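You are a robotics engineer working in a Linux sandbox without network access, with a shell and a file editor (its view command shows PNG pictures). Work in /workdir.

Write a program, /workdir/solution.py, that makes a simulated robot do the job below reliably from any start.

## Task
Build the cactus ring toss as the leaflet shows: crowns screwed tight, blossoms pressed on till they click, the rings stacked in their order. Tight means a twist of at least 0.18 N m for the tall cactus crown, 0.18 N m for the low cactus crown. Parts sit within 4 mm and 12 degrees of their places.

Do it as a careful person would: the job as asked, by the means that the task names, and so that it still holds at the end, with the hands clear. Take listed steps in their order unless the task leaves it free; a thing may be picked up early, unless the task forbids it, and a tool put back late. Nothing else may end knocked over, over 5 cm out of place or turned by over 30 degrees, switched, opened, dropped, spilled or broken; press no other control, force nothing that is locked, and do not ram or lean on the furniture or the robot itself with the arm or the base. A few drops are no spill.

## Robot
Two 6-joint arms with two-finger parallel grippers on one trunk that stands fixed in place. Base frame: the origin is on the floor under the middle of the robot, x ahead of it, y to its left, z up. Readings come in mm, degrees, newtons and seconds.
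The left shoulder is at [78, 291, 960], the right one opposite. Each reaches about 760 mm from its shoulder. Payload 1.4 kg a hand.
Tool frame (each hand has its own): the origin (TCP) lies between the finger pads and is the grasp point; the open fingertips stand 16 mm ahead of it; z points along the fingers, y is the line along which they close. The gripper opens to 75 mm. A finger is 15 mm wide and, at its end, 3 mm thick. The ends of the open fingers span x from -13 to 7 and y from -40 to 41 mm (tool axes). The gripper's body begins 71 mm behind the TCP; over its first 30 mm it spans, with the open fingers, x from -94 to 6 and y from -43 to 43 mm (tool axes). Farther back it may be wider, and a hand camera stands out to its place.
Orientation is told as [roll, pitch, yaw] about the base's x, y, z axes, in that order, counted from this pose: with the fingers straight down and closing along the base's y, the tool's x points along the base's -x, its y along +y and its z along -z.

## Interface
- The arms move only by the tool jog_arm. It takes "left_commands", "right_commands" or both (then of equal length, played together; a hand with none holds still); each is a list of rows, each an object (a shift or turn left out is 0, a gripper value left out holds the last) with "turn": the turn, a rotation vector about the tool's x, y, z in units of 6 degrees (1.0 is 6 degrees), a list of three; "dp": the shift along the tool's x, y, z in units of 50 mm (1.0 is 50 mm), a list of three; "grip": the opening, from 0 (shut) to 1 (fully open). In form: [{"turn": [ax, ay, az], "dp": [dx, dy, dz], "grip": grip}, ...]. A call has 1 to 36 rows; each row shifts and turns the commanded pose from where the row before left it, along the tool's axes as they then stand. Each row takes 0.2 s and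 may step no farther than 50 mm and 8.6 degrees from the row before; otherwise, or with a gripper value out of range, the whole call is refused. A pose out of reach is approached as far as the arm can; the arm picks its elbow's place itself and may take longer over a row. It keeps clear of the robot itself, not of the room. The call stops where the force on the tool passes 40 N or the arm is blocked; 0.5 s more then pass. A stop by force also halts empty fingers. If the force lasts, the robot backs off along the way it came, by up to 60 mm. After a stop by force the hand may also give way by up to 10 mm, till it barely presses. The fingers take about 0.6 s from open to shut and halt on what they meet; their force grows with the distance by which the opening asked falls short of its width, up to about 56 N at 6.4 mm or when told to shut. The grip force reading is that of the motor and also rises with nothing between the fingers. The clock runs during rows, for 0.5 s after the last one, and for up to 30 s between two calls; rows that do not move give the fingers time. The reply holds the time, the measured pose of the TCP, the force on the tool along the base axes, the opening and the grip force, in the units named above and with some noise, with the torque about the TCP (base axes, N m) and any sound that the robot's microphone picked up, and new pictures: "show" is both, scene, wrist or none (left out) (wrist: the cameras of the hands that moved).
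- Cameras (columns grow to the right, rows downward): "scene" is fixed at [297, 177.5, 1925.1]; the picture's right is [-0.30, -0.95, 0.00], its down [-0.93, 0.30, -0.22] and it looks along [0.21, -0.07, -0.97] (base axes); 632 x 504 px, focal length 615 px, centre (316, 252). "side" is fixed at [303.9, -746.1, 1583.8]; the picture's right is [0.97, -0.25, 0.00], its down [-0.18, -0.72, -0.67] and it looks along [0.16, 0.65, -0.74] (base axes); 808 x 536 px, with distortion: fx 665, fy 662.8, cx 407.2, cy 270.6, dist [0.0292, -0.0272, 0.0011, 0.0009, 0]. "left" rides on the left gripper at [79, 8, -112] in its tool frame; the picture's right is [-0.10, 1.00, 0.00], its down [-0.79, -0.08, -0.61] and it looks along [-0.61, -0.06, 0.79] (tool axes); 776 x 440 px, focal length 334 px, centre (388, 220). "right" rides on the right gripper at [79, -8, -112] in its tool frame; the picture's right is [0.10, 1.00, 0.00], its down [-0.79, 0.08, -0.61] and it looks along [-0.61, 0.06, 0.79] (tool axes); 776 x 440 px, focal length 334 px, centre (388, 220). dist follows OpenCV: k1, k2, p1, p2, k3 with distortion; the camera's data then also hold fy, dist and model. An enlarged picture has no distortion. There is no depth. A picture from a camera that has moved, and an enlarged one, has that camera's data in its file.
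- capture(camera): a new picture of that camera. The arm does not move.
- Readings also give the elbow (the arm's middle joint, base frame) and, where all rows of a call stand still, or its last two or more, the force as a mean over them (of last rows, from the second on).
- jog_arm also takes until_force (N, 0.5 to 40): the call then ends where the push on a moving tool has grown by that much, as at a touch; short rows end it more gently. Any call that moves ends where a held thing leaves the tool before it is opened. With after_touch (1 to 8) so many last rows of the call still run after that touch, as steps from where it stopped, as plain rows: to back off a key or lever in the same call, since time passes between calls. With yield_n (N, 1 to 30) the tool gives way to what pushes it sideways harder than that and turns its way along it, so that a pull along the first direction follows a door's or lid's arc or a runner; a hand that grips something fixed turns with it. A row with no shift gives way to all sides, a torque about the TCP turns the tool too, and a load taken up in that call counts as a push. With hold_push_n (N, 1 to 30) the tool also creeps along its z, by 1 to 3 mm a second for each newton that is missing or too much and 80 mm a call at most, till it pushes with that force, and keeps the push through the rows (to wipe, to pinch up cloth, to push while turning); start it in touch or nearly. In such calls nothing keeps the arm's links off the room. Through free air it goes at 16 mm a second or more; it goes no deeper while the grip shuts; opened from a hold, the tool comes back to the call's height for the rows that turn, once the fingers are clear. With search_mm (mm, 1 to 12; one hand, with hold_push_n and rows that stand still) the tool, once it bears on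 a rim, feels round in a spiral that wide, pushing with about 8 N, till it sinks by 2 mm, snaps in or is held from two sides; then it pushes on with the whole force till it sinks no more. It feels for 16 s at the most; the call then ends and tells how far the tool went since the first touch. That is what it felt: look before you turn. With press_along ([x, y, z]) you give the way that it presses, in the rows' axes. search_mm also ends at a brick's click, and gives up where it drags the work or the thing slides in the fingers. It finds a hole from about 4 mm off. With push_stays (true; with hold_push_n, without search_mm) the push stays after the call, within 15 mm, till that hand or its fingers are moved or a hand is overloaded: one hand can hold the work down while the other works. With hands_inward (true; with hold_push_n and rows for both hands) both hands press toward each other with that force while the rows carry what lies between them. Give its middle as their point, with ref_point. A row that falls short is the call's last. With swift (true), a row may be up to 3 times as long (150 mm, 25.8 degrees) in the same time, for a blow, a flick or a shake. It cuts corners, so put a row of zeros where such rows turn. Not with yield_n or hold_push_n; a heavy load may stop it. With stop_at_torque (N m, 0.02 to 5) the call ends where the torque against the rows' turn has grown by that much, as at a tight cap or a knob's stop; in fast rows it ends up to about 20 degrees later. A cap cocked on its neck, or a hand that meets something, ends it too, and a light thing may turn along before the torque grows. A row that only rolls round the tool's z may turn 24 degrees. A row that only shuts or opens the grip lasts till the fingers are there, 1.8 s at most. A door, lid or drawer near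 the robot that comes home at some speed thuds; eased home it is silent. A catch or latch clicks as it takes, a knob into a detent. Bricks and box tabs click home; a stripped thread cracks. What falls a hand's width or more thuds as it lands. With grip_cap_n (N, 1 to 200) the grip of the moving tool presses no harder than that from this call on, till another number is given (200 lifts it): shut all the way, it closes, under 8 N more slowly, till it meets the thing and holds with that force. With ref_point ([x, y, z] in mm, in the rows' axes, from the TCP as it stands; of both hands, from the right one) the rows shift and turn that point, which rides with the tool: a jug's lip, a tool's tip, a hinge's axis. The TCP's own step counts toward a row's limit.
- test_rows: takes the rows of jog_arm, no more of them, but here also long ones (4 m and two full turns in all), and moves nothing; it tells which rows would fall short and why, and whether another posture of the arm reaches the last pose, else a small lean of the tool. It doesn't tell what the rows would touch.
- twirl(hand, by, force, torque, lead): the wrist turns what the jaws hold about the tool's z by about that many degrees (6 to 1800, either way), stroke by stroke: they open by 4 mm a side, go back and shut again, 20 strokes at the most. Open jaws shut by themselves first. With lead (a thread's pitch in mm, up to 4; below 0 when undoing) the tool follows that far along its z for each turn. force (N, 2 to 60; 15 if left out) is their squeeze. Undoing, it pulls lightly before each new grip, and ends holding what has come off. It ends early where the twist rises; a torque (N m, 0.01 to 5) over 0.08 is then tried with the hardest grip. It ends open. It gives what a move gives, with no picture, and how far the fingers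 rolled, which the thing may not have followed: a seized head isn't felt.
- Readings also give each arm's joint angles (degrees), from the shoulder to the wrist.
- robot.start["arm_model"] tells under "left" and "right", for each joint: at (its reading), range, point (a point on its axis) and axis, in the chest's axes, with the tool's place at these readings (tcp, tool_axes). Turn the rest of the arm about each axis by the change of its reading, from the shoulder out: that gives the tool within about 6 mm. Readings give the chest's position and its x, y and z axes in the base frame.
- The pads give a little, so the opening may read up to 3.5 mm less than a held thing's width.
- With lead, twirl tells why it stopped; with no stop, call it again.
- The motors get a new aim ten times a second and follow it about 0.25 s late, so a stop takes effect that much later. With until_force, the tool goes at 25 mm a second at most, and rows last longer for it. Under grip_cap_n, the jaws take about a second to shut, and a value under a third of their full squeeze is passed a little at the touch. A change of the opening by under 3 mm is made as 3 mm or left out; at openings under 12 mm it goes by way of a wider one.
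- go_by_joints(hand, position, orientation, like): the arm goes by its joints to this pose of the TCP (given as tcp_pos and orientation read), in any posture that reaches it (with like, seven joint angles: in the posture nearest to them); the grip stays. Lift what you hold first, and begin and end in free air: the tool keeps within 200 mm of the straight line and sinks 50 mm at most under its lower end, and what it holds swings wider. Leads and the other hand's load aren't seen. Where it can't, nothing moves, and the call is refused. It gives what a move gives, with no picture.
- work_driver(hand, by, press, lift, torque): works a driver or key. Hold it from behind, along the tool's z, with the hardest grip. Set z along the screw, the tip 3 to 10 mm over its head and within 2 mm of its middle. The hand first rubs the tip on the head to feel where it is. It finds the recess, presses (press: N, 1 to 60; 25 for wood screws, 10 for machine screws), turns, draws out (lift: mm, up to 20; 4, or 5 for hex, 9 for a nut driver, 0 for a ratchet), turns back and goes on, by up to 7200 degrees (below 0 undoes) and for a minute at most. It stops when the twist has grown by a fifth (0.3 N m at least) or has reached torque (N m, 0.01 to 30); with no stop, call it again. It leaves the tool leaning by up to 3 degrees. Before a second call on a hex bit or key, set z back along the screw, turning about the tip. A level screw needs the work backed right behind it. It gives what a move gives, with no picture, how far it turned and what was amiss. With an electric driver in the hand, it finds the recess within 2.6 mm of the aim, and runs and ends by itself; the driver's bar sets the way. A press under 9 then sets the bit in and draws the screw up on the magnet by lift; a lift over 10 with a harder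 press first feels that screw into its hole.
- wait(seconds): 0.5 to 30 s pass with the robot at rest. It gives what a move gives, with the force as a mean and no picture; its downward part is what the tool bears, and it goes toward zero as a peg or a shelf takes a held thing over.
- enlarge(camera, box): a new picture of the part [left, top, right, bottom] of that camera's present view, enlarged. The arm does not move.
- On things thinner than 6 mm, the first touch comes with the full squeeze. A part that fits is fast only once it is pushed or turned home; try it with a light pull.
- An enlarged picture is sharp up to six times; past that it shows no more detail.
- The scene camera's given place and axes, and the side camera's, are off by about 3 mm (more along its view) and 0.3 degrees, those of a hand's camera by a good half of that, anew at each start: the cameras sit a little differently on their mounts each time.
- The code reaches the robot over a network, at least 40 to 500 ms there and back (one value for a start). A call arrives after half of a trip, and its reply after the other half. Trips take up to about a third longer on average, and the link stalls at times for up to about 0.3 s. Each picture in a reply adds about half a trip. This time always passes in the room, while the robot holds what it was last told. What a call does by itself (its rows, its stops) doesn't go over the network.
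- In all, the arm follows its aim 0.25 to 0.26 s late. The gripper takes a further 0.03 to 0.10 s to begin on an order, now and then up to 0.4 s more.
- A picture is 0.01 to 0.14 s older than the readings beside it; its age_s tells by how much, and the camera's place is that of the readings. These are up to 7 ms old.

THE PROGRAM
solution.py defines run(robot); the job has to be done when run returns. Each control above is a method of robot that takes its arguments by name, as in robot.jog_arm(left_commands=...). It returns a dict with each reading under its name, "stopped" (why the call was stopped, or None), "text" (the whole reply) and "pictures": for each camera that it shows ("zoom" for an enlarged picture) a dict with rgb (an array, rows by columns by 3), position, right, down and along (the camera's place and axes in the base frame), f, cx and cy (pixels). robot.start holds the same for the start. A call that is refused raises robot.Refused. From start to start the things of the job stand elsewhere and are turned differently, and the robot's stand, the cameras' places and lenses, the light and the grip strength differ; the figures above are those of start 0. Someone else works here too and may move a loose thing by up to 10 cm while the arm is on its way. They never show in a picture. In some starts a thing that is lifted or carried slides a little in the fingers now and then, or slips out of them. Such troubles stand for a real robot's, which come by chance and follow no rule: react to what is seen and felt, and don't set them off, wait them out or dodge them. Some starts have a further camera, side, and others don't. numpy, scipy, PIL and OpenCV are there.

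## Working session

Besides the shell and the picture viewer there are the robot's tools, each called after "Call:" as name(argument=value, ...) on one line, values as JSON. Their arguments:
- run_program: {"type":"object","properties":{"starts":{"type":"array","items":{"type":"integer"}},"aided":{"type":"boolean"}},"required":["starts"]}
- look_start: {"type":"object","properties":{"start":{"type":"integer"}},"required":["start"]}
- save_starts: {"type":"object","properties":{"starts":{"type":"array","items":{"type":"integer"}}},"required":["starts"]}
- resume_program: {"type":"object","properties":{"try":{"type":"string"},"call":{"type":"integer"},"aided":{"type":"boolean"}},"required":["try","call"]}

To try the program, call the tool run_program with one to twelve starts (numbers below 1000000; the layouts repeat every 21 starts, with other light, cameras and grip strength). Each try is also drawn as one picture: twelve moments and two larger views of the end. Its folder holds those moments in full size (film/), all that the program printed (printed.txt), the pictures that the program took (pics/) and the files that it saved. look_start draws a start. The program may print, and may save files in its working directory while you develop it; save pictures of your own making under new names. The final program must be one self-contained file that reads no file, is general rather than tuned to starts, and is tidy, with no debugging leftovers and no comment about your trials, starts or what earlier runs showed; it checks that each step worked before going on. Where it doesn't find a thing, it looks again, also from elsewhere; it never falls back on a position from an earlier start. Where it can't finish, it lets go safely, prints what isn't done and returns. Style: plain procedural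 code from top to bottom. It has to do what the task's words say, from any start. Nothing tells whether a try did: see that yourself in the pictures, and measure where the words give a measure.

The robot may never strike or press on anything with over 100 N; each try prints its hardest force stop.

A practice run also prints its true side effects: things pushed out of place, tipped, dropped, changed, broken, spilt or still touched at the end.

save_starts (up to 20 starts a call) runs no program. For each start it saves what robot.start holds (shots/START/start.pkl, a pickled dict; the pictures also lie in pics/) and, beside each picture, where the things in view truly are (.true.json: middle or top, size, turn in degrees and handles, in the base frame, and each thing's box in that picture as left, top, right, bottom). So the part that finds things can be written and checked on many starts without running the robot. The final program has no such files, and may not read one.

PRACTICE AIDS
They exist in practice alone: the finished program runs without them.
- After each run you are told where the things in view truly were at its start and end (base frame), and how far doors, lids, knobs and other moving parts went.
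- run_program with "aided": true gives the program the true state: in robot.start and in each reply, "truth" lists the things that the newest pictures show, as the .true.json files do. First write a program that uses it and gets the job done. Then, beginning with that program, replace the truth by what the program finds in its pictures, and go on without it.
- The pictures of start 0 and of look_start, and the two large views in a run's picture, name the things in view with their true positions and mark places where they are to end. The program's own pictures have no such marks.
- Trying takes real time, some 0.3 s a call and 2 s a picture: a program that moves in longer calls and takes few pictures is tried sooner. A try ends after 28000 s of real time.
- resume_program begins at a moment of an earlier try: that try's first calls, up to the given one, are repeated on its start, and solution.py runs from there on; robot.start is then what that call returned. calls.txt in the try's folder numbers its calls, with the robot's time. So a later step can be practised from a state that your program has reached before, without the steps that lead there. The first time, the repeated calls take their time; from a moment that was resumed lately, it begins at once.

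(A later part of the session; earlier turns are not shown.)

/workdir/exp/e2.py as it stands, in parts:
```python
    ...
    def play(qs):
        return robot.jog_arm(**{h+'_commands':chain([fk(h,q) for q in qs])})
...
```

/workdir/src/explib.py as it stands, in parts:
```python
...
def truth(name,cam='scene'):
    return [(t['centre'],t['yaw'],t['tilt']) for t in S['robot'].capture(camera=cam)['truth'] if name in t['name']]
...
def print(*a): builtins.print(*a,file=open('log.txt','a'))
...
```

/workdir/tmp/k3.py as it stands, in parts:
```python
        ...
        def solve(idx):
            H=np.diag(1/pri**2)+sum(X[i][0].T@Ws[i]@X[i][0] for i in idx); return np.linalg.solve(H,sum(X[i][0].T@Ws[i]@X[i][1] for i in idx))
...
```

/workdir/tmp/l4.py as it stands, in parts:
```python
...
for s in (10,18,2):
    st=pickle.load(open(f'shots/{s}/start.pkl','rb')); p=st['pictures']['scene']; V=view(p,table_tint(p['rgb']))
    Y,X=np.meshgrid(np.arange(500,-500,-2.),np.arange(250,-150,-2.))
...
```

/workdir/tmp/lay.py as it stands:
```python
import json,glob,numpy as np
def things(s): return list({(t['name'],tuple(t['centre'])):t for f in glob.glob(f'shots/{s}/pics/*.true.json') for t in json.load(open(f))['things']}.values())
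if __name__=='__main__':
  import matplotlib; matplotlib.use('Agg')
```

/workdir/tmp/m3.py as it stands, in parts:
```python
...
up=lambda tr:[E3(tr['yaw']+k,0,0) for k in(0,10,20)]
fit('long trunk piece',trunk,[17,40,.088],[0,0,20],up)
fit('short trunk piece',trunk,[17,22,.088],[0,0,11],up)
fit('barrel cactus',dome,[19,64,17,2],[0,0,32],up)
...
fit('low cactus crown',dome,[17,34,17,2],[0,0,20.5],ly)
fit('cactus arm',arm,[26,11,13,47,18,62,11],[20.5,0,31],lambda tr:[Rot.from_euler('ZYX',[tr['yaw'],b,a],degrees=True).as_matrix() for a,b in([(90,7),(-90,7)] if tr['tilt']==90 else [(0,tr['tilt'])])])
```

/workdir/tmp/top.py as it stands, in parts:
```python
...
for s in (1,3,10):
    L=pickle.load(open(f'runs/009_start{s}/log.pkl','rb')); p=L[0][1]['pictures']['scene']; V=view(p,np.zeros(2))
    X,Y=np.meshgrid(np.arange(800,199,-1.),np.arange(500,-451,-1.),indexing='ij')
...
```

```bash
cd /workdir; cat > src/p1_base.py <<'E'
"""Build the cactus ring toss.

The scene camera and both hand cameras feed one map of the table, in which every thing is a solid model
fitted to its coloured outline. Each part is fetched with a planned grasp (set down and taken anew where
one grasp can't do it), lined up over its post under two cameras, put on, and checked.
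Lengths are in mm, angles in degrees, poses are 4 x 4 matrices.
"""
import heapq

import cv2
import numpy as np
from scipy.optimize import least_squares
from scipy.spatial.transform import Rotation


class Record:
    """A bundle of named values."""

    def __init__(self, **fields):
        self.__dict__.update(fields)


class Trouble(Exception):
    """Something did not go as planned, so the step is begun afresh."""


world = Record()

# ---------------------------------------------------------------- poses

X, Y, Z = range(3)
DOWN = np.diag([-1.0, 1, -1, 1])
norm = np.linalg.norm
inverse = np.linalg.inv


def shift(p):
    p = np.asarray(p, float)
    T = np.broadcast_to(np.eye(4), p.shape[:-1] + (4, 4)).copy()
    T[..., :3, 3] = p
    return T


def turn(axis, degrees):
    a = np.radians(degrees)
    T = shift(np.zeros(np.shape(a) + (3,)))
    i, j = (axis + 1) % 3, (axis + 2) % 3
    T[..., i, i] = T[..., j, j] = np.cos(a)
    T[..., j, i], T[..., i, j] = np.sin(a), -np.sin(a)
    return T


def tool(p, yaw, tilt, roll=0):
    """The tool at p, its fingers tilted from straight down towards the bearing yaw."""
    return shift(p) @ turn(Z, yaw) @ turn(Y, -np.asarray(tilt)) @ turn(Z, roll) @ DOWN


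def raised(T, height):
    return shift(np.multiply.outer(height, [0, 0, 1])) @ T


def swung(T, centre, degrees):
    return shift(centre) @ turn(Z, degrees) @ shift(-centre) @ T


def placed(T, points):
    return points @ np.swapaxes(T[..., :3, :3], -1, -2) + T[..., None, :3, 3]


def local(T, points):
    return (points - T[:3, 3]) @ T[:3, :3]


def nudged(T, step):
    """T shifted by step[:3] and turned about its own origin by step[3:], both in world axes."""
    moved = shift(T[:3, 3] + step[:3])
    moved[:3, :3] = Rotation.from_rotvec(step[3:], degrees=True).as_matrix() @ T[:3, :3]
    return moved


def gap(A, B):
    """The step that takes B to A."""
    return np.r_[A[:3, 3] - B[:3, 3], Rotation.from_matrix(A[:3, :3] @ B[:3, :3].T).as_rotvec(degrees=True)]


def bearing(v):
    return np.degrees(np.arctan2(v[..., 1], v[..., 0]))


def heading(degrees):
    return turn(Z, degrees)[..., :3, 0]


def wrapped(angle, period=360):
    return (angle + period / 2) % period - period / 2


def combinations(*axes):
    return [a.ravel() for a in np.meshgrid(*axes, indexing='ij')]


# ---------------------------------------------------------------- the things, as signed distances

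OTHER, TABLE, GREEN, LIME, WOOD, YELLOW, ORANGE, RED, PINK, BLUE, WHITE = range(11)
TALL_POST, MID_POST, PEG = -105.5, 15.0, 130.0
BOARD_TOP, RACK_TOP = 24.0, 12.0


def corner(a, b):
    return np.minimum(np.maximum(a, b), 0) + np.hypot(np.maximum(a, 0), np.maximum(b, 0))


def column(across, z, low, high):
    return corner(across, np.abs(z - (low + high) / 2) - (high - low) / 2)


def plate(x, y, z, half_x, half_y, rounding, height):
    return column(corner(np.abs(x) - half_x + rounding, np.abs(y) - half_y + rounding) - rounding, z, 0, height)


def drum(radius, height):
    return lambda x, y, z: column(np.hypot(x, y) - radius, z, 0, height)


def dome(radius, height, cap):
    def shape(x, y, z):
        bulge = np.cbrt((np.hypot(x, y) / radius) ** 3 + (np.maximum(z - height + cap, 0) / cap) ** 3)
        return corner((bulge - 1) * radius, -z)
    return shape


def ring_shape(x, y, z):
    return corner(np.abs(np.hypot(x, y) - 25) - 1.2, np.abs(z - 5.5) - 2.7) - 2.8


def limb_shape(x, y, z):
    aside = corner(x - 30, 30 - z) - 18
    tube = np.sqrt(aside ** 2 + y ** 2 + np.maximum(z - 52, 0) ** 2) - 10
    return np.minimum(column(np.hypot(x, y) - 16.7, z, 0, 25), np.maximum(tube, 8 - x))


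def board_shape(x, y, z):
    distance = np.minimum(plate(x, y, z, 180, 62, 40, BOARD_TOP), column(np.hypot(x - PEG, y) - 5, z, 5, 45))
    for post, top in ((TALL_POST, 136), (MID_POST, 88)):
        distance = np.minimum(distance, column(np.maximum(np.abs(x - post), np.abs(y)) - 6, z, 5, top))
    return distance


def rack_shape(x, y, z):
    pegs = np.hypot(np.minimum(np.abs(x), np.abs(np.abs(x) - 70)), y) - 4.5
    return np.minimum(plate(x, y, z, 100, 55, 3, RACK_TOP), column(pegs, z, 5, 40))


def slope(shape, points):
    steps = np.vstack([np.eye(3), -np.eye(3)]) * 0.3
    values = shape(*np.moveaxis(points[:, None] + steps, -1, 0))
    rise = values[:, :3] - values[:, 3:]
    return rise / (norm(rise, axis=1, keepdims=True) + 1e-9)


def spread(points, count):
    """That many of the points, evenly spaced."""
    chosen, distance = [0], norm(points - points[0], axis=1)
    while len(chosen) < count:
        chosen.append(distance.argmax())
        distance = np.minimum(distance, norm(points - points[chosen[-1]], axis=1))
    return points[chosen]


def round_grips(radius, heights, axis=np.eye(4), spins=np.arange(0, 360, 15)):
    """Tool poses (in the part's frame) that close across a round section, each with the width held."""
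    height, spin, tilt = combinations(heights, spins, np.arange(-175, 180, 7.5))
    keep = np.abs(tilt) < 130
    poses = axis @ tool(np.outer(height[keep], [0, 0, 1]), spin[keep], tilt[keep])
    return poses, np.full(len(poses), 2.0 * radius)


def kind(name, colour, shape, rests, grips=(), pins=(), size=70, fine=1.8):
    """A kind of thing: its colour and shape, how it can lie on a level top and how it can be gripped."""
    span = np.arange(-size, size, fine)
    points = np.column_stack(combinations(span, span[np.abs(span) < 70], span[(span > -3) & (span < 140)]))
    points = points[np.abs(shape(*points.T) + fine / 4) < fine / 2]
    normals = slope(shape, points)
    skin = points - normals * shape(*points.T)[:, None]
    middle = (skin.min(0) + skin.max(0)) / 2

    def solid(x, y, z):
        distance = shape(x, y, z)
        for at, top in pins:
            distance = np.minimum(distance, column(np.hypot(x - at, y) - 4, z, 5, top))
        return distance

    return Record(name=name, colour=colour, shape=shape, solid=solid, skin=skin, middle=middle,
                  radius=norm(skin - middle, axis=1).max(), sparse=spread(skin, 40),
                  probes=(skin - 1.5 * normals)[::max(1, len(skin) // 300)],
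                  rests=[raised(R, -placed(R, skin)[:, 2].min()) for R in rests],
                  grips=np.concatenate([g[0] for g in grips]) if grips else None,
                  widths=np.concatenate([g[1] for g in grips]) if grips else None)


def all_kinds():
    upright, lying, flipped = np.eye(4), turn(Y, 90), turn(X, 180)
    ribs = np.arange(15, 360, 30)
    limb_rests = [turn(Y, 8) @ turn(X, 90), turn(Y, 8) @ turn(X, -90), turn(Y, 12), upright]
    limb_grips = [round_grips(10, [46], shift([48, 0, 0])),
                  round_grips(10, [0], shift([42.7, 0, 17.3]) @ turn(Y, 45), ribs - 15),
                  round_grips(10, [0], shift([30, 0, 12]) @ turn(Y, 90), ribs - 15),
                  round_grips(16.5, [13], spins=[-15, 0, 15, 165, 180, 195]),
                  round_grips(12.5, [0], shift([-6, 0, 12.5]) @ turn(Y, 90), [90, 270])]
    kinds = [
        kind('board', WOOD, board_shape, [upright], pins=((TALL_POST, 150), (MID_POST, 102)), size=186, fine=5),
        kind('rack', WOOD, rack_shape, [upright], size=106, fine=3.5),
        kind('long trunk', GREEN, drum(16.7, 40), [upright, lying], [round_grips(16.5, [20, 30], spins=ribs)]),
        kind('short trunk', GREEN, drum(16.7, 22), [upright, lying], [round_grips(16.5, [12, 17], spins=ribs)]),
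        kind('cactus arm', GREEN, limb_shape, limb_rests, limb_grips),
        kind('tall crown', GREEN, dome(16.7, 58, 21), [lying, upright], [round_grips(16.5, [24, 36])], ((0, 65),)),
        kind('low crown', GREEN, dome(16.7, 34, 21), [lying, upright], [round_grips(16.5, [13, 18])], ((0, 41),)),
        kind('barrel', LIME, dome(18.6, 64, 18.5), [upright, lying], [round_grips(18.5, [28, 42])])]
    for name, colour in (('pink', PINK), ('yellow', YELLOW)):
        kinds.append(kind(name + ' blossom', colour, drum(12.3, 10), [upright], [round_grips(12, [5, 8])]))
    for name, colour in (('red', RED), ('orange', ORANGE), ('white', WHITE), ('blue', BLUE)):
        kinds.append(kind(name + ' ring', colour, ring_shape, [upright], [round_grips(29, [6])]))
    return {k.name: k for k in kinds}


KINDS = all_kinds()

# How far a pose may stray from what is expected of it: x, y, z and turns about them.
FIXED = np.full(6, 1e-3)
RESTING = np.array([30, 30, 0.5, 1, 1, 30])
LEVEL = np.array([30, 30, 0.1, 0.05, 0.05, 30])
LEANING = np.array([30, 30, 8, 20, 20, 30])
MOUNTED = np.array([1, 1, 2, 1, 1, 4])
IN_HAND = np.array([4, 4, 4, 4, 4, 4])
UNCALIBRATED = np.array([15, 15, 15, 5, 5, 5])
CALIBRATED = np.array([2, 2, 2, 0.3, 0.3, 0.3])


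def posed(T, play, **fields):
    """A thing or camera at T, which is expected to be there within the given play."""
    return Record(T=T.copy(), expected=T.copy(), play=play, **fields)


def new_thing(what, T, play):
    return posed(T, play, kind=what, seat=None, score=1.0)


def middle_of(thing):
    return placed(thing.T, thing.kind.middle[None])[0]


def loose_parts():
    return [t for t in world.things if t.seat is None and t.kind.grips is not None]


E
cat > src/p2_vision.py <<'E'
# ---------------------------------------------------------------- pictures

HUES = ((WOOD, 245, 300, 0.19), (GREEN, 185, 231, 0.45), (LIME, 231, 258, 0.5), (YELLOW, 258, 282, 0.85),
        (ORANGE, 284, 325, 0.55), (RED, 340, 375, 0.55), (PINK, 18, 55, 0.25), (BLUE, 115, 170, 0.45))


def square(size):
    return np.ones((size, size), np.uint8)


def sample(image, xy, how=cv2.INTER_LINEAR):
    xy = xy.astype(np.float32)
    return cv2.remap(image, xy[..., 0], xy[..., 1], how)


def colour_labels(rgb, camera):
    """Name each pixel's colour, judged against the table's own tint in this camera."""
    logs = np.log(cv2.GaussianBlur(rgb, (0, 0), 0.8).astype(np.float32) + 4)
    u, v, light = logs[..., 0] - logs[..., 1], logs[..., 2] - logs[..., 1], logs[..., 1]
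    vivid = ((u < -0.4) & ((v < -0.15) | (v > 0.3)) | (u > 0.9)) & (light > 3.2)
    vivid = cv2.morphologyEx(vivid.astype(np.uint8), cv2.MORPH_OPEN, square(5))
    top = cv2.dilate(vivid, square(31)) > cv2.dilate(vivid, square(13))
    top &= (u > 0.06) & (u < 0.36) & (np.abs(v) < 0.18) & (light > 4)
    tints = world.tints.setdefault(camera, [])
    if top.sum() > 1500:
        tints.append([np.median(u[top]), np.median(v[top])])
    u0, v0 = np.median(tints, axis=0) if tints else (0.2, 0.0)
    u, v = u - u0, v - v0
    strength, hue = np.hypot(u, v), np.degrees(np.arctan2(v, u))
    labels = np.where((strength < 0.16) & (u > -0.105) & (light > 3.5), TABLE, OTHER).astype(np.uint8)
    table = (labels == TABLE).astype(np.float32)
    level = (cv2.blur(table * light, (61, 61)) + 0.05) / (cv2.blur(table, (61, 61)) + 0.01)
    labels[(u <= -0.105) & (u > -0.42) & (np.abs(v) < 0.2) & (light > level - 0.12)] = WHITE
    for colour, low, high, least in HUES:
        labels[((hue - low) % 360 < high - low) & (strength > least) & (light > 2.6)] = colour
    return labels


def camera_pose(picture):
    T = shift(picture['position'])
    T[:3, :3] = Rotation.from_matrix(np.column_stack([picture[k] for k in ('right', 'down', 'along')])).as_matrix()
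    return T


def new_view(picture, camera, eye):
    labels = colour_labels(picture['rgb'], camera)
    return Record(eye=eye, rgb=picture['rgb'], labels=labels, outlines={}, f=picture['f'],
                  centre=np.array([picture['cx'], picture['cy']]) - 0.5, blind=np.zeros(labels.shape, np.uint8))


def pixels(view, points):
    p = local(view.eye.T, points)
    return np.clip(view.centre + view.f * p[..., :2] / np.maximum(p[..., 2:], 1), -9999, 9999)


def rays(view, xy):
    d = np.column_stack([(xy - view.centre) / view.f, np.ones(len(xy))])
    return d / norm(d, axis=1, keepdims=True) @ view.eye.T[:3, :3].T


def at_height(view, xy, z):
    origin, d = view.eye.T[:3, 3], rays(view, xy)
    return origin + d * (z - origin[2]) / np.minimum(d[:, 2:], -1e-3)


def seen_labels(view, points):
    """The colours seen at these points; OTHER where the picture doesn't tell."""
    xy = pixels(view, points).reshape(-1, points.shape[-2], 2)
    labels = sample(np.where(view.blind, OTHER, view.labels).astype(np.uint8), xy, cv2.INTER_NEAREST)
    return labels.reshape(points.shape[:-1])


def paint(mask, view, centres, radii):
    depths = local(view.eye.T, centres)[:, 2]
    for xy, radius, depth in zip(pixels(view, centres), np.broadcast_to(radii, depths.shape), depths):
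        if depth > 1.5 * radius:
            cv2.circle(mask, (int(xy[0]), int(xy[1])), int(radius * view.f / depth + 1), 1, -1)


def outline(view, colour):
    """Edge points of a colour to a fraction of a pixel, their outward normals and the colour outside."""
    if colour not in view.outlines:
        mask = cv2.morphologyEx((view.labels == colour).astype(np.uint8), cv2.MORPH_OPEN, square(3))
        contours = [c[::2, 0] for c in cv2.findContours(mask, cv2.RETR_LIST, cv2.CHAIN_APPROX_NONE)[0] if len(c) > 14]
        xy = np.vstack(contours + [np.zeros((0, 2), int)])[:30000]
        xy = xy[((xy > 4) & (xy < np.array(mask.shape[::-1]) - 5)).all(1)]
        if len(xy) == 0:
            view.outlines[colour] = xy, xy, np.zeros(0, int)
            return view.outlines[colour]
        soft = cv2.GaussianBlur(mask.astype(np.float32), (0, 0), 1.6)
        x, y = xy.T
        normals = np.column_stack([soft[y, x - 1] - soft[y, x + 1], soft[y - 1, x] - soft[y + 1, x]])
        normals /= norm(normals, axis=1, keepdims=True) + 1e-9
        across = xy[:, None] + normals[:, None] * np.arange(-2.5, 3.6, 0.5)[:, None]
        tones = sample(view.rgb.astype(np.float32), across)
        tones -= 0.8 * tones.mean(2, keepdims=True)
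        inner, outer = tones[:, :2].mean(1, keepdims=True), tones[:, -2:].mean(1, keepdims=True)
        share = ((tones - outer) * (inner - outer)).sum(2) / (((inner - outer) ** 2).sum(2) + 1e-6)
        edge = 0.5 * np.clip(share, 0, 1).sum(1) - 2.75
        beyond = sample(view.labels, across[:, -1:], cv2.INTER_NEAREST)[:, 0]
        view.outlines[colour] = xy + normals * edge[:, None], normals, beyond
    return view.outlines[colour]


# ---------------------------------------------------------------- fitting models to outlines

def graze(thing, origin, directions):
    """By how much each ray misses the thing (below 0: cuts into it), and where it comes nearest."""
    what = thing.kind
    start, d = local(thing.T, origin), directions @ thing.T[:3, :3]
    along = d @ (what.middle - start)
    offsets = np.linspace(-what.radius, what.radius, 40 if what.colour == WOOD else 14)
    for _ in range(4):
        tried = along[:, None] + offsets
        distance = what.shape(*(start[i] + tried * d[:, i:i + 1] for i in range(3)))
        best = np.arange(len(d)), distance.argmin(1)
        along, offsets = tried[best], np.linspace(-1, 1, 7) * (offsets[1] - offsets[0])
    return distance[best], start + along[:, None] * d


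def matches(view, things, gate):
    """For each thing, the outline points that lie nearer to it than to any other of its colour."""
    origin, found = view.eye.T[:3, 3], []
    for colour in {t.kind.colour for t in things}:
        xy, normals, beyond = outline(view, colour)
        d, least, tried = rays(view, xy), np.full(len(xy), np.inf), []
        keep = np.zeros(len(xy), bool)
        near = {}
        for thing in (t for t in things if t.kind.colour == colour):
            to = middle_of(thing) - origin
            near[thing] = np.flatnonzero((d @ to > 20) & (to @ to - (d @ to) ** 2 < (thing.kind.radius + gate) ** 2))
            keep[near[thing][::1 + len(near[thing]) // (400 if colour == WOOD else 110)]] = True
        for thing, index in near.items():
            index = index[keep[index]]
            if len(index) > 4:
                miss, points = graze(thing, origin, d[index])
                least[index] = np.minimum(least[index], miss)
                tried.append((thing, index, miss, points))
        for thing, index, miss, points in tried:
            own = (miss <= least[index]) & (miss < gate)
            index, miss, points = index[own], miss[own], points[own]
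            if len(index) > 4:
                out = slope(thing.kind.shape, points) @ thing.T[:3, :3].T
                out -= d[index] * (out * d[index]).sum(1, keepdims=True)
                out /= norm(out, axis=1, keepdims=True) + 1e-9
                points = placed(thing.T, points)
                found.append(Record(thing=thing, miss=miss, points=points, out=out, beyond=beyond[index],
                                    facing=((out @ view.eye.T[:3, :2]) * normals[index]).sum(1) > 0.5,
                                    pixel=norm(points - origin, axis=1) / view.f))
    return found


def fit(views, things, scales=(6, 4, 2.5, 1.5, 1, 0.6, 0.5), eyes=True):
    """Move the things, and the cameras too, till the models agree with the outlines."""
    nodes = list(things) + (list({id(v.eye): v.eye for v in views}.values()) if eyes else [])
    slots = {node: np.arange(6 * i, 6 * i + 6) for i, node in enumerate(nodes)}
    for scale in scales:
        for thing in things:
            if thing.seat is not None:
                thing.expected = world.board.T @ thing.seat
        stiffness = np.concatenate([node.play ** -2.0 for node in nodes])
        H, pull = np.diag(stiffness), stiffness * np.concatenate([gap(node.T, node.expected) for node in nodes])
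        for view in views:
            for m in matches(view, things, 3 * scale + 3):
                weight = m.facing / (1 + m.miss ** 2 / (scale ** 2 + m.pixel ** 2)) ** 2
                weight /= (0.04 + 0.25 * m.pixel ** 2 + 0.1 * scale ** 2) * (1 + weight.sum() / 25)
                movers = [(m.thing, -1)] + [(view.eye, 1)] * eyes
                J = np.hstack([sign * np.hstack([m.out, np.radians(np.cross(m.points - node.T[:3, 3], m.out))])
                               for node, sign in movers])
                # The outline as a whole may come out a little fat or thin.
                swell, firmness = J.T @ weight, weight.sum() + 1 / (0.04 + 0.25 * m.pixel.mean() ** 2)
                slot = np.concatenate([slots[node] for node, _ in movers])
                H[np.ix_(slot, slot)] += J.T @ (J * weight[:, None]) - np.outer(swell, swell) / firmness
                pull[slot] += J.T @ (weight * m.miss) - swell * (weight @ m.miss) / firmness
        steps = -np.linalg.solve(H, pull)
        for node, slot in slots.items():
            node.T, node.firmness = nudged(node.T, steps[slot]), H[np.ix_(slot, slot)]


def agreement(views, thing):
    """How well the pictures bear the thing out (0 to 1), and how much of it they show (in whole views)."""
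    colour = thing.kind.colour
    ground = (TABLE,) if colour == WOOD else (TABLE, WOOD)
    rivals = [t for t in world.things if t.kind.colour == colour and t is not thing]
    total = shown = weights = 0.0
    for view in views:
        labels = seen_labels(view, placed(thing.T, thing.kind.probes))
        own, bare = np.mean(labels == colour), np.isin(labels, ground).mean()
        if own + bare < 0.15:
            continue
        close = 0.0
        for m in matches(view, rivals + [thing], 8):
            if m.thing is thing:
                hit = m.facing / (1 + (m.miss ** 2 / (1 + 2 * m.pixel ** 2)) ** 2)
                close = hit.sum() / (np.maximum(hit, np.isin(m.beyond, ground)).sum() + 1)
        weight = (own + bare) / (0.5 + norm(middle_of(thing) - view.eye.T[:3, 3]) / view.f)
        total += weight * close * own / (own + bare)
        weights += weight
        shown += own + bare
    return total / (weights + 1e-9), shown


# ---------------------------------------------------------------- finding things

ANY_WAY = shift(np.zeros((500, 3)))
ANY_WAY[:, :3, :3] = Rotation.random(500, 1).as_matrix()


def ground_under(point):
    for thing in world.things:
        if thing.kind.colour == WOOD and thing.kind.shape(*local(thing.T, point)[:2], 6.0) < 0:
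            return world.table + (BOARD_TOP if thing is world.board else RACK_TOP)
    return world.table


def explained(view, colour):
    mask = np.zeros(view.labels.shape, np.uint8)
    for thing in world.things:
        if thing.kind.colour == colour:
            paint(mask, view, placed(thing.T, thing.kind.skin[::7]), 4 + thing.kind.radius / 25)
    return mask


def guesses(view, seed, what, poses, count):
    """Slide the kind's silhouette over the picture near the seed, in each pose; the best fits first."""
    cells, cell = 80, max(2.4, what.radius / 22)
    origin = view.eye.T[:3, 3]
    ray = (seed - origin) / norm(seed - origin)
    axes = np.linalg.svd(ray[None])[2][1:]
    window = seed + (np.moveaxis(np.indices((cells, cells)), 0, -1) - cells // 2) * cell @ axes
    labels = seen_labels(view, window)
    own = labels == what.colour
    fresh = own & (sample(explained(view, what.colour), pixels(view, window), cv2.INTER_NEAREST) == 0)
    bare = ~own & ((labels == TABLE) | (labels == WOOD))
    spectra = np.fft.rfft2(np.array([fresh + 0.3 * (own & ~fresh) - 1.0 * bare, fresh], np.float32))
    slide = np.fft.fftfreq(cells, 1 / cells)
    allowed = np.hypot(*np.meshgrid(slide, slide)) * cell < min(what.radius + 5, 130)
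    found = []
    for T in poses:
        points = (what.skin - what.middle) @ T[:3, :3].T
        body = np.zeros((cells, cells), np.uint8)
        body[tuple(np.round(points @ axes.T / cell).astype(int).T + cells // 2)] = 1
        rim = cv2.dilate(body, square(5)) - body
        both = np.fft.rfft2(np.array([body, rim], np.float32)).conj()
        scores = np.fft.irfft2(spectra[0] * both[0] - spectra[1] * both[1]) * allowed / body.sum()
        i, j = np.unravel_index(scores.argmax(), scores.shape)
        towards = seed + np.array([slide[i], slide[j]]) * cell @ axes - origin
        z = (world.table if what.colour == WOOD else ground_under(origin + towards)) - points[:, 2].min()
        middle = origin + towards * (z - origin[2]) / min(towards[2], -1)
        found.append((scores[i, j], shift(middle - placed(T, what.middle[None])[0]) @ T))
    return sorted(found, key=lambda f: -f[0])[:count]


def identify(views, view, seed, kinds):
    """The thing of these kinds that best explains the blob at the seed, judged in all the views."""
    def tried(what, T, play):
        thing = new_thing(what, T, play)
        fit(views, [thing], (4, 2.5, 1.5, 1, 0.6), eyes=False)
        thing.score, thing.shown = agreement(views, thing)
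        thing.score -= 0.04 * (play is LEANING)
        return thing

    starts = []
    for what in kinds:
        for rest in what.rests:
            level = rest[2, 2] ** 2 > 0.999 and what.name not in ('board', 'rack', 'cactus arm')
            poses = turn(Z, np.arange(0, 360, 360 if level else 10)) @ rest
            starts += [(score, what, T) for score, T in guesses(view, seed, what, poses, 2)]
    starts.sort(key=lambda s: -s[0])
    starts = [s for s in starts[:10] if s[0] > max(0.15, starts[0][0] - 0.25)]
    if not starts:
        return None
    views = sorted(views, key=lambda v: (v is not view, -agreement([v], new_thing(*starts[0][1:], RESTING))[1]))[:4]
    found = [tried(what, T, LEVEL if what.colour == WOOD else RESTING) for _, what, T in starts]
    best = max(found, key=lambda t: t.score)
    if best.score < 0.88 and best.kind.colour != WOOD:
        found += [tried(t.kind, t.T, LEANING) for t in sorted(found, key=lambda t: -t.score)[:3]]
        if best.kind.colour == GREEN and max(t.score for t in found) < 0.8:
            limb = KINDS['cactus arm']
            found += [tried(limb, T, LEANING) for _, T in guesses(view, seed, limb, ANY_WAY, 12)]
    return max(found, key=lambda t: t.score)


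def on_table(point):
    """Whether a part could be there: before the robot, within reason, and not on the leaflet."""
    inside = 120 < point[0] < 950 and abs(point[1]) < 750
    return inside and (world.leaflet is None or world.leaflet.kind.shape(*local(world.leaflet.T, point)) > 0)


def blobs(view, colour):
    """Points on the table where the view shows this colour and the map has nothing to account for it."""
    mask = ((view.labels == colour) & (view.blind == 0) & (explained(view, colour) == 0)).astype(np.uint8)
    depth = cv2.distanceTransform(cv2.morphologyEx(mask, cv2.MORPH_CLOSE, square(3)), cv2.DIST_L2, 3)
    seeds = []
    for _ in range(40):
        _, width, _, xy = cv2.minMaxLoc(depth)
        if width < 1.3:
            break
        point = at_height(view, np.array([xy], float), world.table + 12)[0]
        scale = view.f / norm(point - view.eye.T[:3, 3])
        cv2.circle(depth, xy, int(max(2 * width, (110 if colour == WOOD else 30) * scale, 8)), 0, -1)
        least, most = (25, 80) if colour == WOOD else (6, 32) if colour in (GREEN, LIME) else (2, 17)
        around = seen_labels(view, point + heading(np.arange(0, 360, 10)) * (110 if colour == WOOD else 50))
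        if least < width / scale < most and scale > 0.35 and on_table(point):
            if np.mean(around == TABLE) > 0.2 or ground_under(point) > world.table:
                seeds.append(point)
    return seeds


def discover(views):
    """Add to the map what the views show and it lacks."""
    for colour in (WOOD, GREEN, LIME, YELLOW, ORANGE, RED, PINK, BLUE, WHITE):
        for view in views:
            for seed in blobs(view, colour):
                taken = [t.kind for t in world.things if colour != GREEN and t.score > 0.7]
                kinds = [k for k in KINDS.values() if k.colour == colour and k not in taken]
                near = [t for t in world.things if t.kind.colour == colour]
                if kinds and all(graze(t, view.eye.T[:3, 3], rays(view, pixels(view, seed[None])))[0] > 2 for t in near):
                    thing = identify(views, view, seed, kinds)
                    if thing and thing.score > (0.4 if colour == GREEN else 0.55) and thing.shown > 0.45:
                        admit(thing)


def admit(thing):
    """Put a thing on the map, unless a better one fills its room or is the only one of its kind."""
    def clash(other):
        same = other.kind is thing.kind and thing.kind.colour != GREEN
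        return same or np.mean(other.kind.shape(*local(other.T, placed(thing.T, thing.kind.probes)).T) < -2) > 0.15

    rivals = [t for t in world.things if clash(t)]
    if all(t.seat is None and t.score < thing.score for t in rivals):
        world.things = [t for t in world.things if t not in rivals] + [thing]
        if thing.kind.name == 'board':
            world.board = thing


E
cat > tmp/tv.py <<'E'
import sys,pickle,time; sys.path.insert(0,'tmp')
from lay import things as truth
t0=time.time(); exec(open('src/p1_base.py').read()+open('src/p2_vision.py').read()); print('import',time.time()-t0,{k:(len(v.skin),0 if v.grips is None else len(v.grips)) for k,v in KINDS.items()})
exec(open('src/draw.py').read())
ims=[]
for s in map(int,sys.argv[1:]):
    st=pickle.load(open(f'shots/{s}/start.pkl','rb')); p=st['pictures']['scene']
    world.__dict__.update(tints={},things=[],board=None,leaflet=None,table=720.)
    t0=time.time(); V=new_view(p,'scene',posed(camera_pose(p),FIXED)); discover([V])
    print(s,'%.1fs'%(time.time()-t0),' '.join('%s:%.2f'%(t.kind.name.replace(' ','')[:7],t.score) for t in world.things))
    ims.append(draw(V,world.things))
sheet(ims,3)
E
cat > src/draw.py <<'E'
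PAL=np.array([[0,0,0],[120,100,140],[0,160,0],[0,255,160],[100,170,200],[0,255,255],[0,130,255],[0,0,255],[255,100,255],[255,60,0],[255,255,255]],np.uint8)
def draw(V,things,lab=False,up=1):
    im=PAL[V.labels] if lab else V.rgb[:,:,::-1].copy()
    im=cv2.resize(im,None,fx=up,fy=up,interpolation=cv2.INTER_LINEAR)
    b=cv2.resize(V.blind,None,fx=up,fy=up,interpolation=cv2.INTER_NEAREST)
    cv2.drawContours(im,cv2.findContours(b,cv2.RETR_LIST,cv2.CHAIN_APPROX_NONE)[0],-1,(255,128,0),1)
    for t in things:
        P=placed(t.T,t.kind.skin); N=slope(t.kind.shape,t.kind.skin)@t.T[:3,:3].T
        d=P-V.eye.T[:3,3]; d/=norm(d,axis=1)[:,None]
        if (local(V.eye.T,P)[:,2]<20).any(): continue
        xy=(pixels(V,P)+.5)*up-.5; lo=np.maximum(xy.min(0)-3,0).astype(int); hi=np.minimum(xy.max(0)+4,im.shape[1::-1]).astype(int)
        if (hi-lo<3).any(): continue
        st=2 if (hi-lo).prod()>40000 else 1
        g=np.stack(np.meshgrid(np.arange(lo[0],hi[0],st),np.arange(lo[1],hi[1],st)),-1)
        m=(graze(t,V.eye.T[:3,3],rays(V,(g.reshape(-1,2)+.5)/up-.5))[0]<0).reshape(g.shape[:2]).astype('u1')
        for c in cv2.findContours(m,cv2.RETR_LIST,cv2.CHAIN_APPROX_NONE)[0]:
            for x,y in c[::2,0]*st+lo: im[y,x]=(0,0,255) if t.kind.colour!=RED else (255,255,0)
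        cv2.putText(im,'%s%.0f'%(t.kind.name[:2]+t.kind.name.split()[-1][0],t.score*100)+('L' if t.play is LEANING else ''),(int(lo[0]),int(lo[1])),0,.38,(0,255,255),1)
    return im
def sheet(ims,cols,f='/workdir/tmp/a.png'):
    H=max(i.shape[0] for i in ims); W=max(i.shape[1] for i in ims)
    ims=[cv2.copyMakeBorder(i,0,H-i.shape[0],0,W-i.shape[1],0) for i in ims]
    while len(ims)%cols: ims.append(0*ims[0])
    cv2.imwrite(f,np.vstack([np.hstack(ims[i:i+cols]) for i in range(0,len(ims),cols)]))
E
python tmp/tv.py 0 2 3 4 5 8
```

```text
import 2.2004640102386475 {'board': (4529, 0), 'rack': (4053, 0), 'long trunk': (1771, 816), 'short trunk': (1201, 816), 'cactus arm': (2572, 1904), 'tall crown': (2225, 1632), 'low crown': (1453, 1632), 'barrel': (2632, 1632), 'pink blossom': (476, 1632), 'yellow blossom': (476, 1632), 'red ring': (1498, 816), 'orange ring': (1498, 816), 'white ring': (1498, 816), 'blue ring': (1498, 816)}
0 6.6s board:0.96 rack:0.94 lowcrow:0.96 longtru:0.96 cactusa:0.96 cactusa:0.97 cactusa:0.91 shorttr:0.95 lowcrow:0.92 barrel:0.92 oranger:0.93 redring:0.98 bluerin:0.98
2 8.4s board:0.94 rack:0.74 lowcrow:0.96 lowcrow:0.85 lowcrow:0.93 lowcrow:0.86 cactusa:0.97 cactusa:0.97 shorttr:0.94 cactusa:0.93 barrel:0.79 oranger:0.98 bluerin:0.99
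3 6.7s board:0.96 lowcrow:0.97 tallcro:0.96 shorttr:0.96 shorttr:0.94 cactusa:0.89 cactusa:0.66 lowcrow:0.89 barrel:0.91 oranger:0.99 redring:0.99 pinkblo:0.58 bluerin:0.99 whiteri:0.97
4 6.1s board:0.94 rack:0.92 tallcro:0.97 lowcrow:0.96 cactusa:0.97 shorttr:0.93 cactusa:0.92 shorttr:0.89 cactusa:0.98 shorttr:0.91 barrel:0.91 oranger:0.99 redring:0.99 bluerin:0.99
5 6.1s board:0.93 lowcrow:0.95 cactusa:0.94 cactusa:0.98 lowcrow:0.92 shorttr:0.96 lowcrow:0.89 cactusa:0.97 lowcrow:0.93 barrel:0.91 oranger:0.97 redring:0.99 bluerin:0.99
8 7.2s board:0.98 rack:0.93 tallcro:0.96 shorttr:0.93 lowcrow:0.95 cactusa:0.96 lowcrow:0.92 cactusa:0.87 cactusa:0.94 barrel:0.85 redring:0.98 bluerin:0.98
```

View /workdir/tmp/a.png

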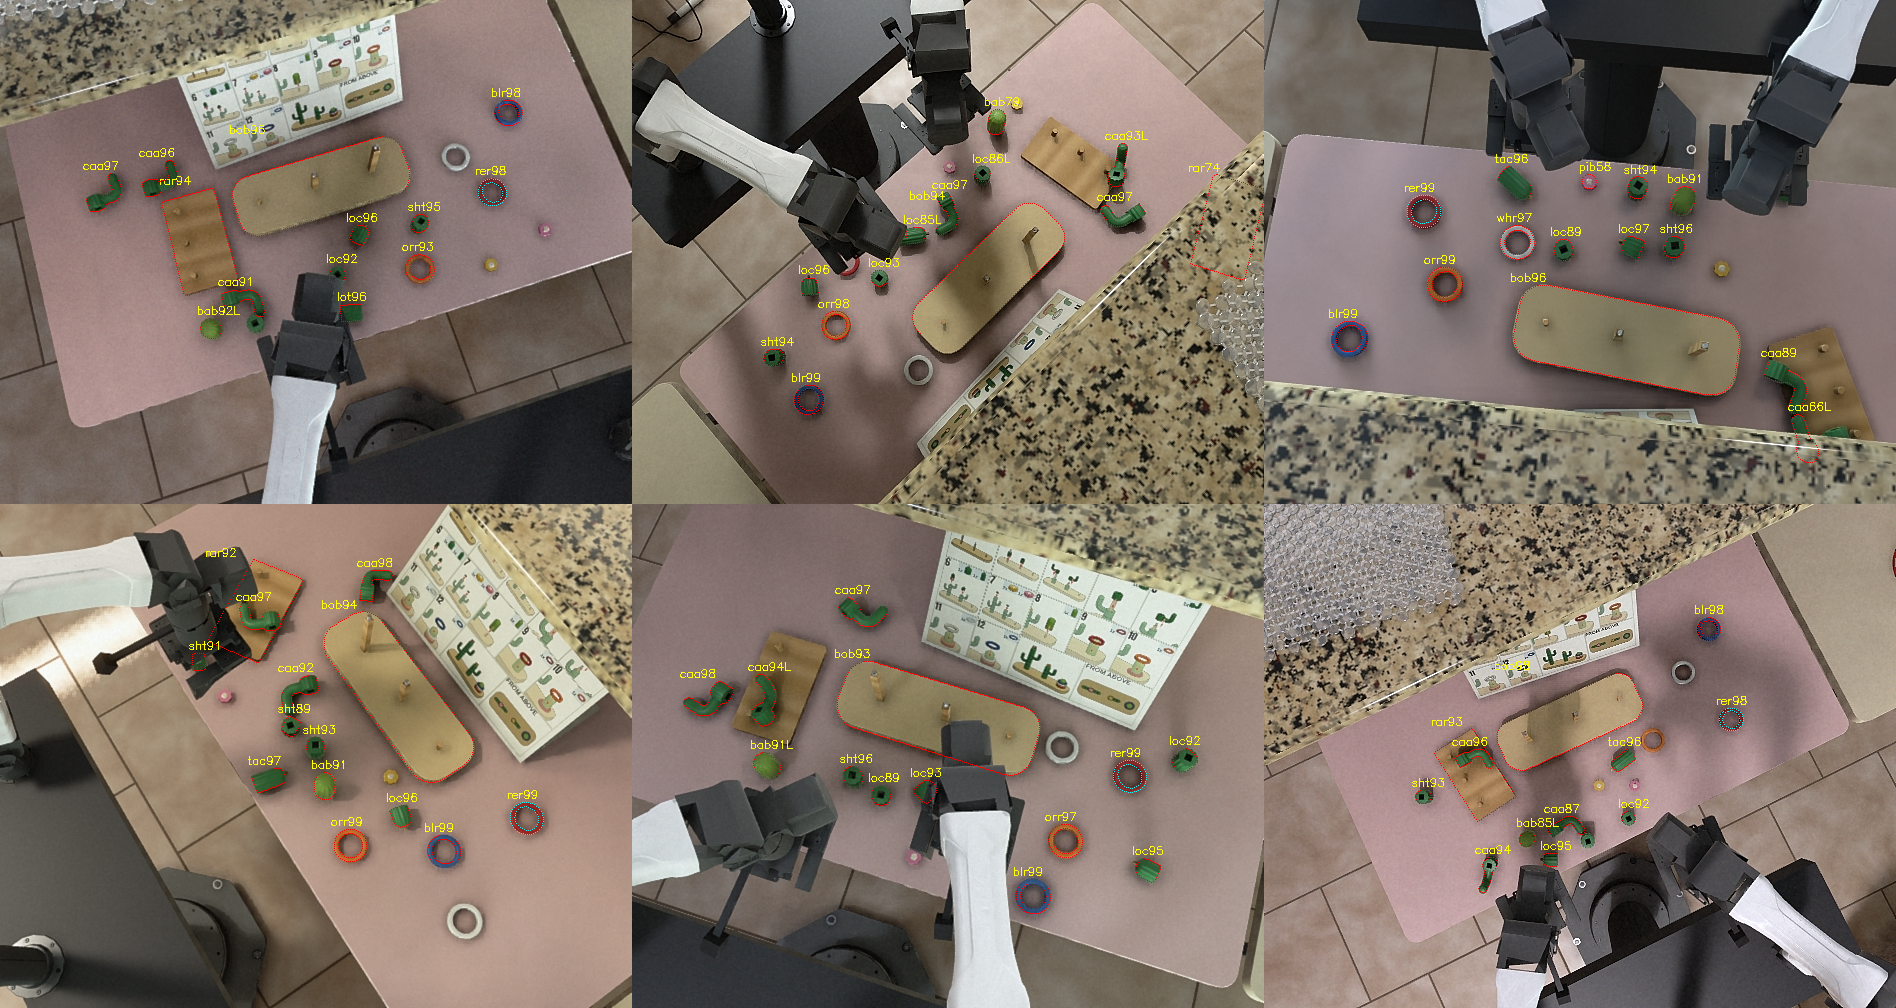

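```bash
cd /workdir; cat > tmp/tl.py <<'E'
import sys,pickle,time; sys.path.insert(0,'tmp')
exec(open('src/p1_base.py').read()+open('src/p2_vision.py').read()+open('src/draw.py').read())
ims=[]
for s in map(int,sys.argv[1:]):
    st=pickle.load(open(f'shots/{s}/start.pkl','rb')); p=st['pictures']['scene']
    world.__dict__.update(tints={},things=[],board=None,leaflet=None,table=720.)
    V=new_view(p,'scene',posed(camera_pose(p),FIXED)); ims.append(draw(V,[],lab=True)); print(world.tints)
sheet(ims,3)
E
python tmp/tl.py 0 2 3 4 5 8
```

```text
{'scene': [[np.float32(0.16846418), np.float32(-0.01834917)]]}
{'scene': [[np.float32(0.14914274), np.float32(-0.050010204)]]}
{'scene': [[np.float32(0.11332846), np.float32(0.0)]]}
{'scene': [[np.float32(0.18067026), np.float32(-0.1189518)]]}
{'scene': [[np.float32(0.12893343), np.float32(-0.042863846)]]}
{'scene': [[np.float32(0.18924189), np.float32(-0.007843018)]]}
```

View /workdir/tmp/a.png

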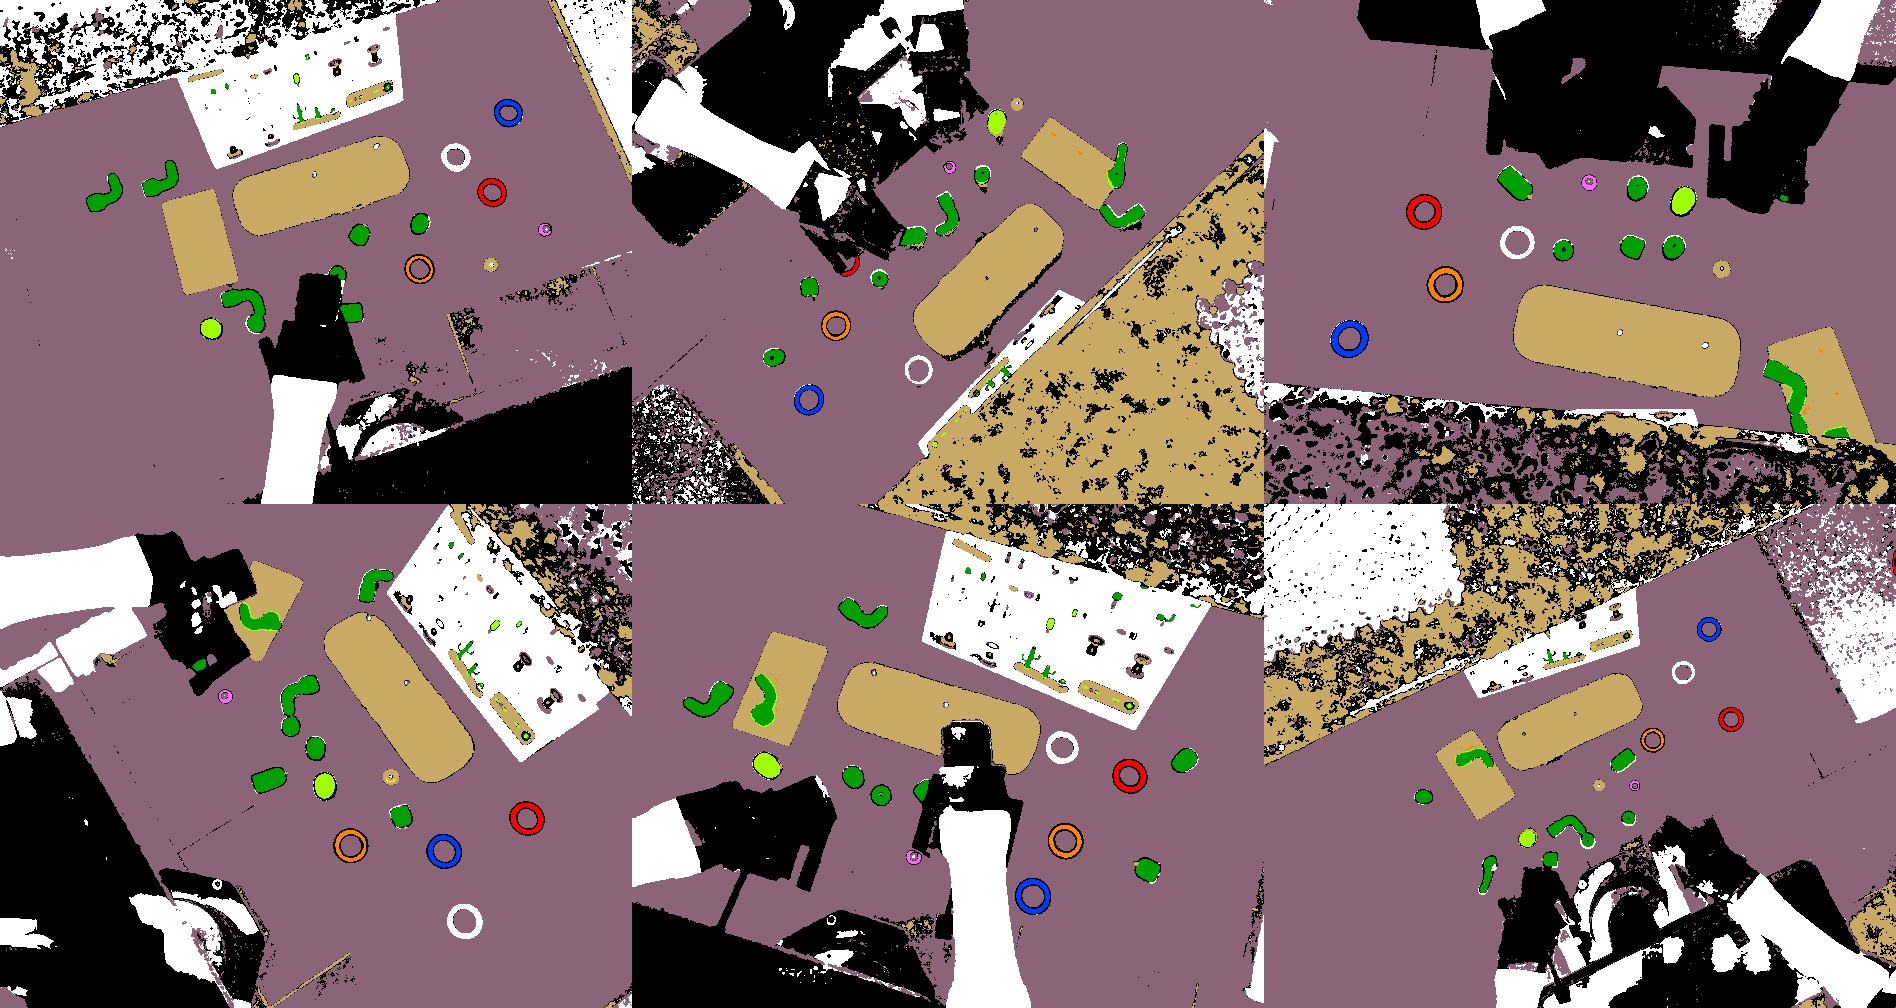

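```bash
cd /workdir; cat > tmp/tc.py <<'E'
import sys,pickle,time; sys.path.insert(0,'tmp')
from lay import things as truth
exec(open('src/p1_base.py').read()+open('src/p2_vision.py').read()+open('src/draw.py').read())
import matplotlib; matplotlib.use('Agg'); import matplotlib.pyplot as plt
fig,ax=plt.subplots(1,2,figsize=(16,8))
def uv(rgb,cam):
    l=np.log(cv2.GaussianBlur(rgb,(0,0),.8).astype('f4')+4); t=np.median(world.tints[cam],0); return l[...,0]-l[...,1]-t[0],l[...,2]-l[...,1]-t[1]
crops=[]
for s in range(20):
    st=pickle.load(open(f'shots/{s}/start.pkl','rb')); p=st['pictures']['scene']
    world.__dict__.update(tints={},things=[],board=None,leaflet=None,table=720.)
    V=new_view(p,'scene',posed(camera_pose(p),FIXED)); u,v=uv(V.rgb,'scene')
    for t in truth(s):
        if 'bloss' in t['name'] or 'board' in t['name']:
            x,y=pixels(V,np.array([t['centre']]))[0].astype(int); r=10 if 'bloss' in t['name'] else 20
            if not(r<x<620 and r<y<490): continue
            m=np.isin(V.labels[y-r:y+r,x-r:x+r],(WOOD,YELLOW,PINK,ORANGE,LIME,RED)); k=np.random.rand(*m.shape)<(1 if r==10 else .05)
            ax[0].plot(u[y-r:y+r,x-r:x+r][m&k],v[y-r:y+r,x-r:x+r][m&k],'.',ms=2,c='r' if r==10 else 'b')
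for s in (1,3,10):
    L=pickle.load(open(f'runs/009_start{s}/log.pkl','rb')); world.tints={}
    for h in ('left','right'):
        VV=[new_view(r['pictures'][h],h,None) for t,r in L if t==h]
        for V in VV:
            u,v=uv(V.rgb,h); m=cv2.erode(np.isin(V.labels,(WOOD,YELLOW,PINK,ORANGE,LIME,RED)).astype('u1'),square(5))>0; m[200:]=0
            k=np.random.rand(*m.shape)<np.where(V.labels==WOOD,.004,.06)
            ax[1].scatter(u[m&k],v[m&k],s=2,c=V.rgb[m&k]/255)
for a in ax:
    a.set_xlim(-.8,1.6); a.set_ylim(-1.8,.6); a.grid()
    for h in (245,258,282,300,325): a.plot([0,2*np.cos(np.radians(h))],[0,2*np.sin(np.radians(h))],'k',lw=.5)
plt.tight_layout(); plt.savefig('tmp/a.png',dpi=85)
E
python tmp/tc.py
```

```text
Traceback (most recent call last):
  File "/workdir/tmp/tc.py", line 4, in <module>
    import matplotlib; matplotlib.use('Agg'); import matplotlib.pyplot as plt
    ^^^^^^^^^^^^^^^^^
ModuleNotFoundError: No module named 'matplotlib'
```

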